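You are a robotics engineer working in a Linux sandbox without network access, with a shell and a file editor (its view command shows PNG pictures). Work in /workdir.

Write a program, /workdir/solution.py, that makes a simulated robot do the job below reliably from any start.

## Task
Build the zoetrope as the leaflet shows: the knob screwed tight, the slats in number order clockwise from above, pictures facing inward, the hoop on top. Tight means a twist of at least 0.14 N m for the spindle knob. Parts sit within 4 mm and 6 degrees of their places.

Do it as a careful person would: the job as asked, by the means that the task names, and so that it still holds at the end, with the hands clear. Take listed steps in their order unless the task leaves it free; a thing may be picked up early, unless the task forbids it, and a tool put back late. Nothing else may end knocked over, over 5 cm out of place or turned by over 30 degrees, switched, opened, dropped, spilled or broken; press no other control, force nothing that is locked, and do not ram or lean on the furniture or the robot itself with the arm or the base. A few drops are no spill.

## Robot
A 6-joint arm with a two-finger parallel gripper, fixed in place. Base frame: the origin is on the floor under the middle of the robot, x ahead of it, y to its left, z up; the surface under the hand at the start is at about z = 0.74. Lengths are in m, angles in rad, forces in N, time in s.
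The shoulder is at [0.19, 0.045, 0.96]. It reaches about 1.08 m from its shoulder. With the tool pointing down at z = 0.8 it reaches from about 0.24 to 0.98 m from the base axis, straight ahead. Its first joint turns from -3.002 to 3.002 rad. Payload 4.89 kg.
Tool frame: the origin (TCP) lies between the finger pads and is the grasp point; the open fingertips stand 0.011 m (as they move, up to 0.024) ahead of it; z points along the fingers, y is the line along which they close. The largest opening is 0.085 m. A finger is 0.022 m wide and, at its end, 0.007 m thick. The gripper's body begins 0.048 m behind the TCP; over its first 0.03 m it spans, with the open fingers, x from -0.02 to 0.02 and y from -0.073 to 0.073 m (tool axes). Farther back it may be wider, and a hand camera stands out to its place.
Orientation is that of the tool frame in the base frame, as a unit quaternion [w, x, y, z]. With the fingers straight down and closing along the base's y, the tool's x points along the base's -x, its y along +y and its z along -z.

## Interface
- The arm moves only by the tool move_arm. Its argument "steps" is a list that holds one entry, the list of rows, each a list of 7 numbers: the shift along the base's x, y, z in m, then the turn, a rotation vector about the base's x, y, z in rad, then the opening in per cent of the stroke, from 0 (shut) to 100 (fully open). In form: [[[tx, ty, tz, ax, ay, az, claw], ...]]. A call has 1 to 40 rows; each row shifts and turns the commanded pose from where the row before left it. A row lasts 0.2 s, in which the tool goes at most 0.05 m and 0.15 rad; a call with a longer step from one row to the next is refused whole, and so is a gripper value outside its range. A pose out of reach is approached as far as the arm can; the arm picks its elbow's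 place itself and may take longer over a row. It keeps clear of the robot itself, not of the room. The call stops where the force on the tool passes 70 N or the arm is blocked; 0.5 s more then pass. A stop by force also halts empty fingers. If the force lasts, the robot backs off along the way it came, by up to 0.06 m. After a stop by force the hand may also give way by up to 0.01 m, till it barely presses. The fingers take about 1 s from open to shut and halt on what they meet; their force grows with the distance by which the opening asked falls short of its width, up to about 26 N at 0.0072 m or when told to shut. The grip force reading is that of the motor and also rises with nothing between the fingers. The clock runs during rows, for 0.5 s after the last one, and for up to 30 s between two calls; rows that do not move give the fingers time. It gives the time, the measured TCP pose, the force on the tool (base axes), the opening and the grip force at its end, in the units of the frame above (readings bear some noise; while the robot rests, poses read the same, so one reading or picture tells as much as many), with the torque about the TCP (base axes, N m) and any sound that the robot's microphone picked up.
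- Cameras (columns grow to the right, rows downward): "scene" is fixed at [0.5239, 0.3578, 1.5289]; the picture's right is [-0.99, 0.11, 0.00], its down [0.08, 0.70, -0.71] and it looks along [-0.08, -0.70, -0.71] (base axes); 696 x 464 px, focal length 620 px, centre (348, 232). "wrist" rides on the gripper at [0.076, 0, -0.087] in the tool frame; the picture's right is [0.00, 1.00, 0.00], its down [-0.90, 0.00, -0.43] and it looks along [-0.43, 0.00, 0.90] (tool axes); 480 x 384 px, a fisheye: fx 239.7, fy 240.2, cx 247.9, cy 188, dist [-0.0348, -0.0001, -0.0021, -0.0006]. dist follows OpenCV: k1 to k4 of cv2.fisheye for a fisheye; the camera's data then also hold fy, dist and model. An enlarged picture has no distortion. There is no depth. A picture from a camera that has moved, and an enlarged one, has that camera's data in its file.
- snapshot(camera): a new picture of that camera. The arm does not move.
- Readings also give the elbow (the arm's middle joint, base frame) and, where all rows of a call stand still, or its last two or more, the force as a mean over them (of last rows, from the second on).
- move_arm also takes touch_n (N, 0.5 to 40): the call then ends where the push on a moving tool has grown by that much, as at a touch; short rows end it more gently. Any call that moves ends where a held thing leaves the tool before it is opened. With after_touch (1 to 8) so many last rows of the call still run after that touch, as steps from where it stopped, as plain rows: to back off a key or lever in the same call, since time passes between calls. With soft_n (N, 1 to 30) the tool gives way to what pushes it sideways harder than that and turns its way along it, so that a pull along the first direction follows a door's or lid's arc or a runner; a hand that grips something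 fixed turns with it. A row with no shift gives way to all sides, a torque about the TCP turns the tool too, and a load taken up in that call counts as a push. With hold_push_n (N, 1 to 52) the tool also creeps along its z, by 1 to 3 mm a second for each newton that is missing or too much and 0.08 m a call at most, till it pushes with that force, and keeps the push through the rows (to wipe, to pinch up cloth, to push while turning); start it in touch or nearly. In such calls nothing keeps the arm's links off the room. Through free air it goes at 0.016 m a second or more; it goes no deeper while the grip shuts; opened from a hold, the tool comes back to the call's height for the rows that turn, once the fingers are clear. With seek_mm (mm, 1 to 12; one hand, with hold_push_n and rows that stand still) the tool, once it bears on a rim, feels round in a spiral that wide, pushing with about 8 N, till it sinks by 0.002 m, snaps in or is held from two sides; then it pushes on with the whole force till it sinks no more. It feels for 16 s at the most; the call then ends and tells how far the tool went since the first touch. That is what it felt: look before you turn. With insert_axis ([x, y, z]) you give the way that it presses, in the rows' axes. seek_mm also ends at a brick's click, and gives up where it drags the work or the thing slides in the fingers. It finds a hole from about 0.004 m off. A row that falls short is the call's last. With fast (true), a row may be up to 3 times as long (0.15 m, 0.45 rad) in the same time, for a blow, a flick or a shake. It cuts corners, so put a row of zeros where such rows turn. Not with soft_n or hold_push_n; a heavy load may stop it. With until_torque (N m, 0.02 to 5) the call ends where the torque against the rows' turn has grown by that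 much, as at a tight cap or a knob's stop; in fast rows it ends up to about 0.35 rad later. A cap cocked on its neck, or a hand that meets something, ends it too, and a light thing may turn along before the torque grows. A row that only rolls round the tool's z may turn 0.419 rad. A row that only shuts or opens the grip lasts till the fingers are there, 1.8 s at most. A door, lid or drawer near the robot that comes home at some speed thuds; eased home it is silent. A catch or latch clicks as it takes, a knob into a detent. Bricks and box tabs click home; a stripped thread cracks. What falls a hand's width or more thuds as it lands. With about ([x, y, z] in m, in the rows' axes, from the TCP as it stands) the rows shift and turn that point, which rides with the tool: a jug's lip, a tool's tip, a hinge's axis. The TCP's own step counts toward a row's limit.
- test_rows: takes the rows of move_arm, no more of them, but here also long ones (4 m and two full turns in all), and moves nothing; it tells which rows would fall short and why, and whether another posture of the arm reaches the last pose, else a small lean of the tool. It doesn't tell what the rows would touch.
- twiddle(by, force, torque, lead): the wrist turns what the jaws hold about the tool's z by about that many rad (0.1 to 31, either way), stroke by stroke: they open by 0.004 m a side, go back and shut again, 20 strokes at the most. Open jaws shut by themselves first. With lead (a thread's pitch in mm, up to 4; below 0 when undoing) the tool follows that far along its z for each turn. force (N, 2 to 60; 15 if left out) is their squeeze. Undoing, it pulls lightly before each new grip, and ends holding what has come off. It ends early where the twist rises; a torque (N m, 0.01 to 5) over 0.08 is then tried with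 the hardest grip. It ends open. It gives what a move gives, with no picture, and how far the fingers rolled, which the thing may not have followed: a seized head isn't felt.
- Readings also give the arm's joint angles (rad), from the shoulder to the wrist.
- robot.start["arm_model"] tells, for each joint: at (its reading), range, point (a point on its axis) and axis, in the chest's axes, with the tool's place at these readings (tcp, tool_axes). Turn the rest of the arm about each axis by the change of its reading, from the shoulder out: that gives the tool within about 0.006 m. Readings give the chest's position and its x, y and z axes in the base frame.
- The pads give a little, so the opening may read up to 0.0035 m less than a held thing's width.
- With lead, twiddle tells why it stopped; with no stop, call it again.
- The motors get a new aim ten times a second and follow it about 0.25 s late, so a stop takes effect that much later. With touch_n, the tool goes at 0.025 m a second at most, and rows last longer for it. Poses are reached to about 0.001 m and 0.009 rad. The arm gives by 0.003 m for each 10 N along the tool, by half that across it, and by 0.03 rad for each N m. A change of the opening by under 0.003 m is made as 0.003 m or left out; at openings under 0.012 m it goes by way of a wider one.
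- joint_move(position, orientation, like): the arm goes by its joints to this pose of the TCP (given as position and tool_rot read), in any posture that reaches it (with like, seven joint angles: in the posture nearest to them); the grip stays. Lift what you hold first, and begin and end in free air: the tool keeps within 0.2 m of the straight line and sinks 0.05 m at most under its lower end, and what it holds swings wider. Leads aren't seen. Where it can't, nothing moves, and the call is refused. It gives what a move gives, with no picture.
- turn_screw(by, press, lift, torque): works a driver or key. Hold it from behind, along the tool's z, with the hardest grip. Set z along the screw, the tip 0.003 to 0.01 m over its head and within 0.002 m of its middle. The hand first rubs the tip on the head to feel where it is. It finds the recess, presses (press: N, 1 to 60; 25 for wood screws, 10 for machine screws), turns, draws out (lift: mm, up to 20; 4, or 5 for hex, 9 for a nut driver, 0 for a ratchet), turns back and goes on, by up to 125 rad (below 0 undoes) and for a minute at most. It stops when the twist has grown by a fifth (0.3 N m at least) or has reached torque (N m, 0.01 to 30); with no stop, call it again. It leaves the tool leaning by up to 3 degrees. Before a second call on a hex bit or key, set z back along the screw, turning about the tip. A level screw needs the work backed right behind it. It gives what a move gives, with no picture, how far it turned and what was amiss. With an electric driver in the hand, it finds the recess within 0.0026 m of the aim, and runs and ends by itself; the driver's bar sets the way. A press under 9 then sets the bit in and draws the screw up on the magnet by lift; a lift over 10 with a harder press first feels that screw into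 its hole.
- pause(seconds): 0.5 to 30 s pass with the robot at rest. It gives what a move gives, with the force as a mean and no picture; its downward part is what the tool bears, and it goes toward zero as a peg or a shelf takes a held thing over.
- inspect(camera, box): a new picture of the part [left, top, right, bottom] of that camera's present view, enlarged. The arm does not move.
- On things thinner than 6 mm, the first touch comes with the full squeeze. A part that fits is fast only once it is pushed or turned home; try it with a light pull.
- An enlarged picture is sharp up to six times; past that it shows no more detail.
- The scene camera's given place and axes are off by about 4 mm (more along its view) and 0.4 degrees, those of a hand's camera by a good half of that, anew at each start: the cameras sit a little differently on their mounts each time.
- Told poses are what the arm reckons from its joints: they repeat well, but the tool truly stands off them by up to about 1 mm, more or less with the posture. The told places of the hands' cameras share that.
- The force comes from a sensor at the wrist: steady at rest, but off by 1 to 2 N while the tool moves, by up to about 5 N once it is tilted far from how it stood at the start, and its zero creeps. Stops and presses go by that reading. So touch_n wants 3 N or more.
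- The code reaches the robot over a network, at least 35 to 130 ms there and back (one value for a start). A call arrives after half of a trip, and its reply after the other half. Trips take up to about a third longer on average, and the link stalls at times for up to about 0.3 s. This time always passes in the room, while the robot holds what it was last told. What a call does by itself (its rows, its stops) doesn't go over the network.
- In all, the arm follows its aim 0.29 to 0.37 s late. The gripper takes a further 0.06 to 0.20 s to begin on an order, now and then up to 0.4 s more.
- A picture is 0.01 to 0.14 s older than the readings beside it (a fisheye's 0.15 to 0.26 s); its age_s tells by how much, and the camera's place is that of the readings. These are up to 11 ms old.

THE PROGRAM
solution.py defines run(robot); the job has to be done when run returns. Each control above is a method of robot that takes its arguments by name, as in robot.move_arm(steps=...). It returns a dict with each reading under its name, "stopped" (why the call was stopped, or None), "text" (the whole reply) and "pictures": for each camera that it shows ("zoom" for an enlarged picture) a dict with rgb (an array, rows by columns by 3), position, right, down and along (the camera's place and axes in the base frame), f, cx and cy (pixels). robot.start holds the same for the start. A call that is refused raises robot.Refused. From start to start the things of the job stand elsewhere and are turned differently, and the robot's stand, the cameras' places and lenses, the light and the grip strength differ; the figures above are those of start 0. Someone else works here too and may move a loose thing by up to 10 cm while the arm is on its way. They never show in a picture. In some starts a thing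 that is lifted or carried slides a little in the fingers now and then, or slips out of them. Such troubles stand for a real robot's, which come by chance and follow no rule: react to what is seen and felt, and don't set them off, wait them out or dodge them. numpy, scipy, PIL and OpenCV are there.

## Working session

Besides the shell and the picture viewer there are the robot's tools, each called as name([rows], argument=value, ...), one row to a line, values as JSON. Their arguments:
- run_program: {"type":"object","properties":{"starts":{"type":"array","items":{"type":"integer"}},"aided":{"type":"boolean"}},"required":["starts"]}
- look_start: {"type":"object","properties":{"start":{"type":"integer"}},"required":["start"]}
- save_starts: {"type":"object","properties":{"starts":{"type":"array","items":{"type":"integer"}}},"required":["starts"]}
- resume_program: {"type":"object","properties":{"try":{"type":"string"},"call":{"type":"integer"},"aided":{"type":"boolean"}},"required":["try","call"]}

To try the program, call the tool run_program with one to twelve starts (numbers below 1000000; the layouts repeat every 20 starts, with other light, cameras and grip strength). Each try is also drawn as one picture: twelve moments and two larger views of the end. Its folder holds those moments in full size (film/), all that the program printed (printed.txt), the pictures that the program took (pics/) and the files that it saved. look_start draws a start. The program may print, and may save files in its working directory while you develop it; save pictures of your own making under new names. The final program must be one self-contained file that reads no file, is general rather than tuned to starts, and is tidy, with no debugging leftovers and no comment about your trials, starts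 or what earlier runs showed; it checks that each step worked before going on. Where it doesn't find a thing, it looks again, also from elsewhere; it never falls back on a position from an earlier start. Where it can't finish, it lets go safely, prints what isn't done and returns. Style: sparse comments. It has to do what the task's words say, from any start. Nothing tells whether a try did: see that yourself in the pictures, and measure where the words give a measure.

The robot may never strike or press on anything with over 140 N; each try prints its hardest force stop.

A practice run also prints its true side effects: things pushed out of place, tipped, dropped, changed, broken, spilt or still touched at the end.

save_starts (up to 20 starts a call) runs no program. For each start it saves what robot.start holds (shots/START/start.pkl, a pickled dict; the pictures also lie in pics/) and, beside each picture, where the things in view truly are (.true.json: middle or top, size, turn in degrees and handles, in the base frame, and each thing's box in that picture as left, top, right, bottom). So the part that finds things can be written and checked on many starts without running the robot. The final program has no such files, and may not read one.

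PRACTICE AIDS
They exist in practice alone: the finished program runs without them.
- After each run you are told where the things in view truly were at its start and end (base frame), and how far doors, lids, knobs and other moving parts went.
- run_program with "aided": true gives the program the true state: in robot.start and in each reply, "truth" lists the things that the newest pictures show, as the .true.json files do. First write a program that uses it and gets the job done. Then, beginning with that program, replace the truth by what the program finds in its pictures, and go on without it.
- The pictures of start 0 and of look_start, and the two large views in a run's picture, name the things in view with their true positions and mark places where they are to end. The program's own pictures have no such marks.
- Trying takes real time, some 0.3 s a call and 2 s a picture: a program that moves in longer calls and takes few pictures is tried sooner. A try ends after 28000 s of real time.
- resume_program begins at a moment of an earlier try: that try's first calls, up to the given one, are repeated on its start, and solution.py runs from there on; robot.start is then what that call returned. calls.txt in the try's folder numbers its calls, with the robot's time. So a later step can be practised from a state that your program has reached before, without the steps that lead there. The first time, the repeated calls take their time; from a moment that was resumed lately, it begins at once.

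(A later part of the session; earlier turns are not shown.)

View /workdir/tmp/a.png

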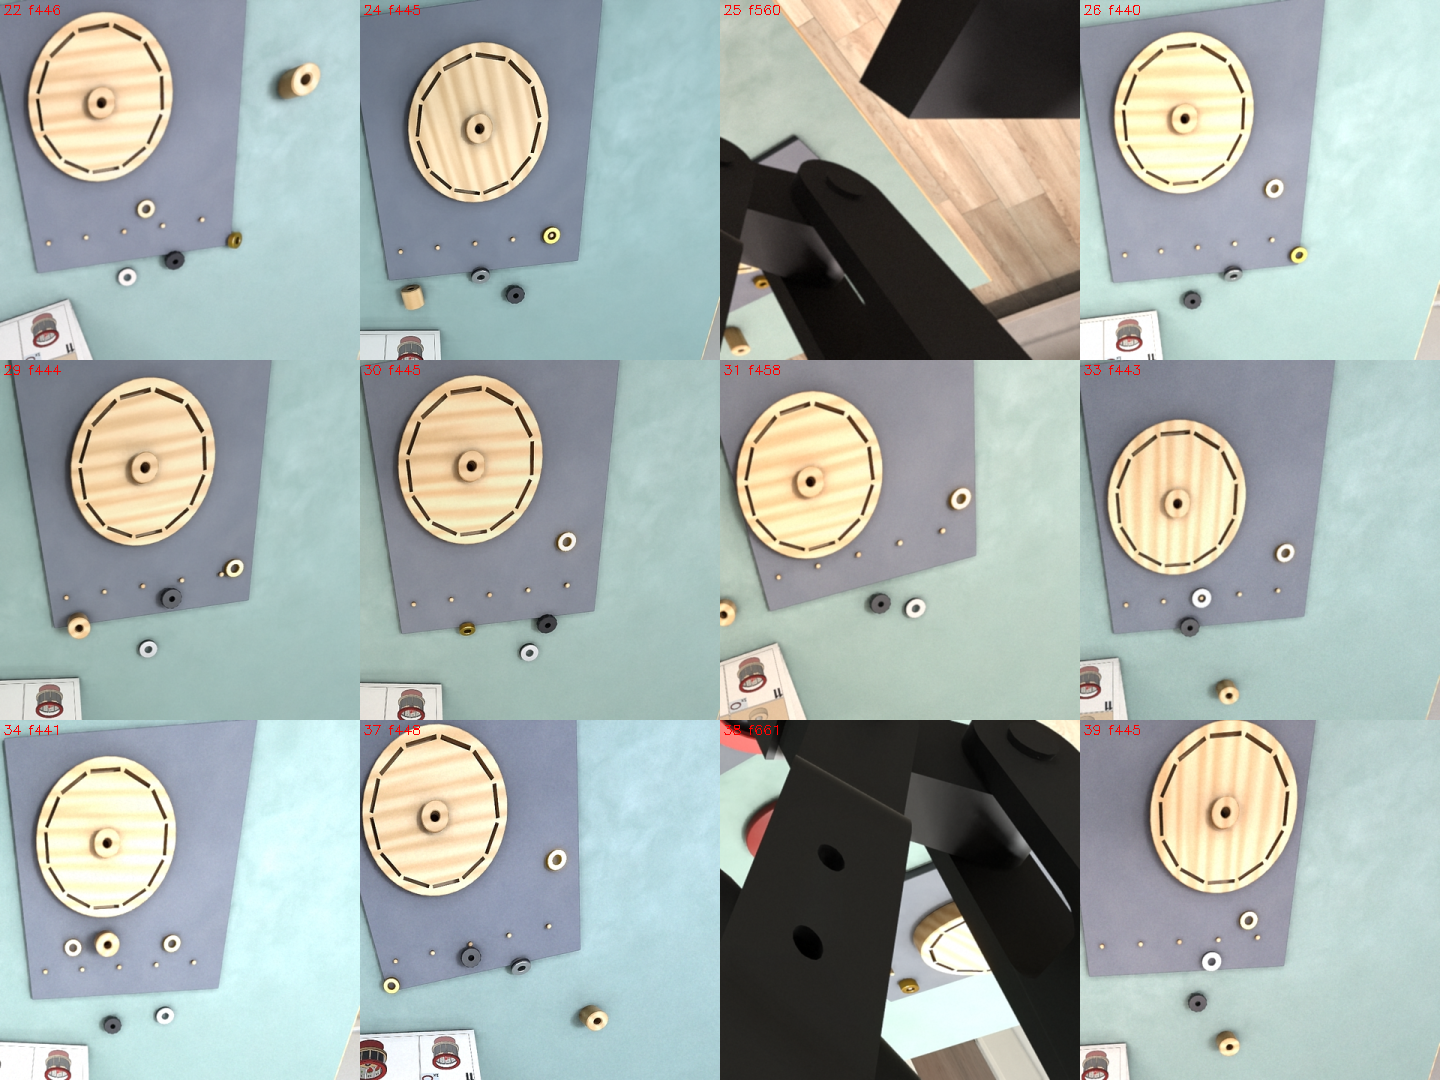

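```bash
cd /workdir && ls -la . src tmp runs | head -150
```

```text
.:
total 52
drwxr-xr-x  8 agent agent  4096 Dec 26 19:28 .
drwxr-xr-x 22 root  root   4096 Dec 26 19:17 ..
drwxr-xr-x  2 agent agent  4096 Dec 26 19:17 pics
drwxr-xr-x 26 agent agent  4096 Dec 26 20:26 runs
drwxr-xr-x 22 agent agent  4096 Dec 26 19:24 shots
-rw-r--r--  1 agent agent 11198 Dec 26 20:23 solution.py
drwxr-xr-x  2 agent agent  4096 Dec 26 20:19 src
drwxr-xr-x  3 agent agent  4096 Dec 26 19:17 start0
drwxr-xr-x  2 agent agent  4096 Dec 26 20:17 tmp

runs:
total 104
drwxr-xr-x 26 agent agent 4096 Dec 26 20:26 .
drwxr-xr-x  8 agent agent 4096 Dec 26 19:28 ..
drwxr-xr-x  3 agent agent 4096 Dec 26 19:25 002_start1
drwxr-xr-x  4 agent agent 4096 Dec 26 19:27 003_start8
drwxr-xr-x  4 agent agent 4096 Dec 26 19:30 004_start8
drwxr-xr-x  4 agent agent 4096 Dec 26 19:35 005_start8
drwxr-xr-x  4 agent agent 4096 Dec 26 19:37 006_start8
drwxr-xr-x  4 agent agent 4096 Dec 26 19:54 007_start8
drwxr-xr-x  4 agent agent 4096 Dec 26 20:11 008_start8
drwxr-xr-x  4 agent agent 4096 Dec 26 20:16 009_start8
drwxr-xr-x  4 agent agent 4096 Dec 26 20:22 010_start15
drwxr-xr-x  4 agent agent 4096 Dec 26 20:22 010_start16
drwxr-xr-x  4 agent agent 4096 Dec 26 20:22 010_start4
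drwxr-xr-x  4 agent agent 4096 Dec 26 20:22 010_start7
drwxr-xr-x  4 agent agent 4096 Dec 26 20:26 011_start22
drwxr-xr-x  4 agent agent 4096 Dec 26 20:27 011_start24
drwxr-xr-x  4 agent agent 4096 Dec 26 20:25 011_start25
drwxr-xr-x  4 agent agent 4096 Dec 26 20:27 011_start26
drwxr-xr-x  4 agent agent 4096 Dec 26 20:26 011_start29
drwxr-xr-x  4 agent agent 4096 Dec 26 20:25 011_start30
drwxr-xr-x  4 agent agent 4096 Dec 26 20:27 011_start31
drwxr-xr-x  4 agent agent 4096 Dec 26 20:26 011_start33
drwxr-xr-x  4 agent agent 4096 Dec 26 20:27 011_start34
drwxr-xr-x  4 agent agent 4096 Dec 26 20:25 011_start37
drwxr-xr-x  4 agent agent 4096 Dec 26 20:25 011_start38
drwxr-xr-x  4 agent agent 4096 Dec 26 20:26 011_start39

src:
total 52
drwxr-xr-x 2 agent agent 4096 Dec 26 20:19 .
drwxr-xr-x 8 agent agent 4096 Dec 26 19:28 ..
-rw-r--r-- 1 agent agent 8547 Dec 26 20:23 core.py
-rw-r--r-- 1 agent agent 1040 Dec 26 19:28 e1.py
-rw-r--r-- 1 agent agent 1522 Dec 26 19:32 e2.py
-rw-r--r-- 1 agent agent  751 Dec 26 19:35 e3.py
-rw-r--r-- 1 agent agent 2009 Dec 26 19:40 e4.py
-rw-r--r-- 1 agent agent 2866 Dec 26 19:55 e5.py
-rw-r--r-- 1 agent agent 2651 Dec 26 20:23 e6.py
-rw-r--r-- 1 agent agent 2800 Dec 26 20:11 explib.py
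-rw-r--r-- 1 agent agent 1936 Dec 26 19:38 vis0.py

tmp:
total 13784
drwxr-xr-x 2 agent agent    4096 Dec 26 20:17 .
drwxr-xr-x 8 agent agent    4096 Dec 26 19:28 ..
-rw-r--r-- 1 agent agent 2105611 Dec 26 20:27 a.png
-rw-r--r-- 1 agent agent 1753300 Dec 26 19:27 b.png
-rw-r--r-- 1 agent agent   12013 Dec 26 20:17 big.pkl
-rw-r--r-- 1 agent agent    2517 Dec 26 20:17 big.py
-rw-r--r-- 1 agent agent    1686 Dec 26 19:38 cal.py
-rw-r--r-- 1 agent agent    2459 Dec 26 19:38 geo.py
-rw-r--r-- 1 agent agent 2611790 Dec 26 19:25 m0.png
-rw-r--r-- 1 agent agent 2507912 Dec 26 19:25 m1.png
-rw-r--r-- 1 agent agent 2514846 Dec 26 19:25 m2.png
-rw-r--r-- 1 agent agent 2567128 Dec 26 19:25 m3.png
-rw-r--r-- 1 agent agent     600 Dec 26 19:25 mont.py
-rw-r--r-- 1 agent agent     730 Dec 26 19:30 sheet.py
```

```bash
cd /workdir && cat src/core.py && cat src/e6.py
```

```text
"""Builds the zoetrope: stacks the spindle, tightens the knob, sets the slats, lays the hoop on."""
import cv2
import numpy as np
from scipy.optimize import least_squares, linear_sum_assignment
from scipy.spatial.transform import Rotation

UP = np.array([0.0, 0.0, 1.0])
TABLE = 0.74
MAT = TABLE + 0.008

STROKE = 0.085
WRIST_RANGE = 2.98
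CAMERA_AT = np.array([0.076, 0.0, -0.086])
CAMERA_AXES = np.array([[0, 1, 0], [-0.9024, 0, -0.431], [-0.431, 0, 0.9024]]).T
FISHEYE = dict(f=240.0, cx=247.9, cy=188.0, dist=[-0.0348, -0.0001, -0.0021, -0.0006])


class Trouble(Exception):
    """A step that could not be done."""


def unit(v):
    v = np.asarray(v, float)
    return v / np.maximum(np.linalg.norm(v, axis=-1, keepdims=True), 1e-12)


def wrap(a):
    return (a + np.pi) % (2 * np.pi) - np.pi


def heading(a):
    return np.stack([np.cos(a), np.sin(a), np.zeros_like(a)], -1)


def bearing_of(v):
    return float(np.arctan2(v[1], v[0]))


def at_height(p, z):
    return np.array([p[0], p[1], z])


def apart(p, q):
    return float(np.hypot(p[0] - q[0], p[1] - q[1]))


def turn(rotvec):
    return Rotation.from_rotvec(rotvec).as_matrix()


def rotvec_of(R):
    return Rotation.from_matrix(R).as_rotvec()


def swing(a, b):
    """The shortest rotation vector that takes the direction a to b."""
    axis = np.cross(a, b)
    return unit(axis) * np.arctan2(np.linalg.norm(axis), np.dot(a, b))


def down(yaw, lean=0.0):
    """Fingers down, the camera looking along yaw; lean raises the camera's side."""
    R = np.column_stack([-heading(yaw), heading(yaw + np.pi / 2), -UP])
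    return turn(R[:, 1] * lean) @ R


def yaw_and_tilt(R):
    tilt = swing(-UP, R[:, 2])
    return bearing_of(-(turn(-tilt) @ R)[:, 0]), tilt


def fingertip(width):
    """How far the fingertips stand ahead of the TCP at this opening."""
    return np.sqrt(0.05715 ** 2 - (width / 2 - 0.0051) ** 2) - 0.0327


class Arm:
    def __init__(self, robot):
        self.robot = robot
        self.read(robot.start)
        self.aim = self.p, self.R
        self.claw = float(np.clip(100 * self.width / STROKE, 0, 100))

    def read(self, reply):
        self.reply = reply
        self.p = np.array(reply["position"], float)
        self.R = Rotation.from_quat(np.roll(reply["tool_rot"], -1)).as_matrix()
        self.width = reply["gripper_width"]
        self.joints = reply["joint angles"]
        self.force = np.array(reply.get("mean force", reply["contact_force"]), float)

    @staticmethod
    def shoulder(p, R):
        wrist = p - 0.242 * R[:, 2] - [0.06, 0, 0]
        return bearing_of(wrist) - np.arcsin(min(1.0, 0.1326 / np.hypot(wrist[0], wrist[1])))

    def wrist(self, p, R):
        """The last joint's angle at this pose."""
        link = np.cross(heading(self.shoulder(p, R) + np.pi / 2), R[:, 2])
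        return float(np.arctan2(-link @ R[:, 1], link @ R[:, 0]))

    def rows(self, poses, step, swivel):
        """Rows through the poses, turning the way that the wrist's range allows."""
        (p0, R0), rows = self.aim, []
        roll0 = self.joints[-1] + wrap(self.wrist(p0, R0) - self.joints[-1])
        for p1, R1 in poses:
            (yaw0, tilt0), (yaw1, tilt1) = yaw_and_tilt(R0), yaw_and_tilt(R1)
            roll1 = self.wrist(p1, R1)
            sweep = self.shoulder(p1, R1) - self.shoulder(p0, R0) - (roll1 - roll0)
            sweep += wrap(yaw1 - yaw0 - sweep)
            bend = np.linalg.norm(tilt1 - tilt0)
            n = int(np.ceil(max(1, np.linalg.norm(p1 - p0) / step, (abs(sweep) + bend) / swivel, bend / 0.15)))
            for s in np.arange(1, n + 1) / n:
                R = turn(tilt0 + s * (tilt1 - tilt0)) @ down(yaw0 + s * sweep)
                rows.append([*((p1 - p0) / n).tolist(), *rotvec_of(R @ R0.T).tolist(), self.claw])
                R0 = R
            p0, roll0 = p1, roll1
        return rows

    def reaches(self, *poses):
        if any(abs(self.wrist(p, R)) > WRIST_RANGE for p, R in poses):
            return False
        rows = self.rows(poses, 0.25, 0.8)
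        try:
            return "would fall short" not in self.robot.test_rows(steps=[rows])["text"]
        except self.robot.Refused:
            return False

    def send(self, rows, **options):
        """Runs the rows; False if they were stopped or fell short."""
        for i in range(0, len(rows), 40):
            self.read(self.robot.move_arm(steps=[rows[i:i + 40]], **options))
            p, R = self.aim
            for row in rows[i:i + 40]:
                p, R = p + row[:3], turn(row[3:6]) @ R
            self.aim = p, R
            if self.reply["stopped"] or "out of reach" in self.reply["text"]:
                self.aim = self.p, self.R
                return False
        return True

    def still(self, n):
        return [[0.0] * 6 + [self.claw]] * n

    def go(self, *poses, step=0.048, rest=0, opening=None):
        if opening is not None:
            self.claw = float(np.clip(100 * opening / STROKE, 0, 100))
        rows = self.rows(poses, step, 0.36)
        fast = any(np.linalg.norm(r[:3]) > 0.0495 or np.linalg.norm(r[3:6]) > 0.148 for r in rows)
        return self.send(rows + self.still(rest), **({"fast": True} if fast else {}))

    def feel(self, p, R, force, step=0.005):
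        """Moves gently toward the pose; False where it meets something on the way."""
        return self.send(self.rows([(p, R)], step, 0.1), touch_n=force)

    def grip(self, opening):
        self.claw = float(np.clip(100 * opening / STROKE, 0, 100))
        self.send(self.still(1))
        return self.width


class View:
    """An undistorted picture with its camera; fix corrects the camera's place on its mount."""

    def __init__(self, picture, fix=np.zeros(6)):
        self.image = cv2.GaussianBlur(np.asarray(picture["rgb"], np.float32), (0, 0), 0.8)
        self.f = picture["f"]
        self.centre = np.array([picture["cx"], picture["cy"]]) - 0.5
        u, _, vt = np.linalg.svd(np.column_stack([picture[k] for k in ("right", "down", "along")]))
        self.told = np.array(picture["position"], float), u @ vt
        self.correct(fix)

    def correct(self, fix):
        p, axes = self.told
        self.p, self.axes = p + axes @ fix[:3], axes @ turn(fix[3:])

    def pixel(self, points):
        q = (points - self.p) @ self.axes
        return self.centre + self.f * q[..., :2] / np.maximum(q[..., 2:], 1e-3)

    def ray(self, pixels):
        q = (np.asarray(pixels, float) - self.centre) / self.f
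        return np.concatenate([q, np.ones_like(q[..., :1])], -1) @ self.axes.T

    def inside(self, pixels, margin=1):
        size = np.array(self.image.shape[1::-1])
        return np.all((pixels >= margin) & (pixels <= size - 1 - margin), -1)

    def sample(self, pixels, image=None):
        image = self.image if image is None else image
        grid = np.asarray(pixels, np.float32)
        flat = np.clip(grid.reshape(-1, grid.shape[-2], 2), -1e4, 1e4)
        out = cv2.remap(image, flat, None, cv2.INTER_CUBIC, borderMode=cv2.BORDER_REPLICATE)
        return out.reshape(grid.shape[:-1] + image.shape[2:])

    def plan(self, centre, half, res):
        """The picture laid on a level plane: colours, where they are valid, and the points."""
        g = np.arange(-half, half + res / 2, res)
        points = centre + np.stack([*np.meshgrid(g, g), np.zeros((len(g), len(g)))], -1)
        pixels = self.pixel(points)
        return self.sample(pixels), self.inside(pixels), points


def fisheye_pixels(slopes):
    across = np.maximum(np.linalg.norm(slopes, axis=-1, keepdims=True), 1e-9)
    t = np.arctan(across)
    t = t * (1 + sum(k * t ** (2 * i + 2) for i, k in enumerate(FISHEYE["dist"])))
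    return np.array([FISHEYE["cx"], FISHEYE["cy"]]) + FISHEYE["f"] * t * slopes / across


def around(centre, radius):
    return centre + radius * heading(np.arange(8) * np.pi / 4)


def hand_picture(arm, points):
    """An enlarged picture of the hand camera that takes in these points."""
    q = ((points - arm.p) @ arm.R - CAMERA_AT) @ CAMERA_AXES
    slopes = np.clip(q[:, :2] / np.maximum(q[:, 2:], 0.01), [-1.5, -0.95], [1.5, 0.9])
    middle, half = (slopes.max(0) + slopes.min(0)) / 2, max(np.ptp(slopes, axis=0).max() / 2, 0.17)
    grid = np.stack(np.meshgrid(*[np.linspace(-half, half, 5)] * 2), -1)
    px = fisheye_pixels(middle + grid)
    box = np.clip([px[:, 0, 0].max(), px[0, :, 1].max(), px[:, -1, 0].min(), px[-1, :, 1].min()], 0, [480, 384] * 2)
    return arm.robot.inspect(camera="wrist", box=[int(round(b)) for b in box])["pictures"]["zoom"]
import pickle,time
def rim(F,ok,r,d,lim,n=24):
    S=np.zeros_like(F); h,w=F.shape
    def sh(A,dx,dy): return cv2.warpAffine(A,np.float32([[1,0,-dx],[0,1,-dy]]),(w,h))
    okf=ok.astype(np.float32)
    for a in np.arange(n)*2*np.pi/n:
        c,s=np.cos(a),np.sin(a)
        S+=np.clip((sh(F,(r-d)*c,(r-d)*s)-sh(F,(r+d)*c,(r+d)*s))/lim,-1,1)*sh(okf,(r+d)*c,(r+d)*s)*sh(okf,(r-d)*c,(r-d)*s)
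    return S/n
def run(robot):
    t0=time.time(); a=Arm(robot); LOG=[]; truth=robot.start['truth']
    T,ok,P=View(robot.start['pictures']['scene']).plan(np.array([0.35,-0.3,0.757]),0.7,0.004); sm=T.sum(-1)+30; res=0.004
    red=(T[...,0]-T[...,1])/sm-np.maximum(T[...,1]-T[...,2],0)/sm
    best=lambda S:P[np.unravel_index(cv2.GaussianBlur(S,(0,0),1.5).argmax(),S.shape)]
    B=best(rim(red,ok,0.07/res,0.009/res,0.12)); H=best(rim(red,ok,0.086/res,0.010/res,0.12)-rim(red,ok,0.063/res,0.010/res,0.12))
    D=np.array([t['centre'] for t in truth if t['name']=='drum floor'][0])+[0,0,0.004]
    u=unit((D-H)*[1,1,0]); n=np.array([u[1],-u[0],0]); yaw=bearing_of(n)
    def pic(tag,P,r,**k): LOG.append(dict(hand_picture(a,around(P,r)),tag=tag,p=a.p,R=a.R,at=P,**k)); return View(LOG[-1])
    def go(*p,**k):
        ok=a.go(*p,**k)
        if not ok or abs(a.wrist(a.p,a.R)-a.joints[-1])>0.02: print(ok,np.round((a.p-p[-1][0])*1e3,1),np.round(rotvec_of(a.R@p[-1][1].T),4),round(a.wrist(a.p,a.R)-a.joints[-1],3),a.reply['clock'],round(time.time()-t0))
    go((at_height(B+0.2*u+0.04*n,1.15),down(yaw)),step=0.09,rest=2)
    for k in (0.03,0.36): v=pic('survey',B+k*u+0.05*n,0.24)
    T,ok,P=v.plan(at_height(B+0.33*u+0.08*n,0.755),0.2,0.002)
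    L=np.log(T.max(-1).clip(0)+10); S=rim(-L,ok,0.015/0.002,0.005/0.002,0.7); K=best(S)
    for dy,off in ((-1.3,0.03),(1.3,0.03),(0,0.0)):
        go((D+[0,0,0.11]-off*heading(yaw+dy+np.pi/2)*np.sign(dy),down(yaw+dy)),step=0.09,rest=2); pic('drum',D,0.1)
    parts=[t for t in truth if t['name'] in ('wooden column','brass collar','ball bearing')]+[dict(name='knob',centre=K,tilt=-1)]
    for t in parts:
        C=np.array(t['centre'])
        for dy in (0,1.3) if t['tilt']>0 else (0,):
            go((at_height(C,0.84),down(yaw+dy)),step=0.09,rest=2); pic('part',C,0.055,part=t)
    go((at_height(a.p,0.92),down(yaw)),(at_height(B,0.92),down(yaw)),step=0.09,rest=2); pic('base',at_height(B,0.77),0.095)
    sl=np.array([t['centre'] for t in truth if 'slat' in t['name']]); C=sl.mean(0)
    go((at_height(C-0.09*n,1.03),down(yaw)),step=0.09,rest=2); pic('rackfar',C-0.07*n,0.26)
    pic('rack',C,0.17)
    
    pickle.dump(dict(pics=LOG,truth=truth,B=B,H=H,D=D,K=K,u=u),open('log.pkl','wb')); print(time.time()-t0)
```

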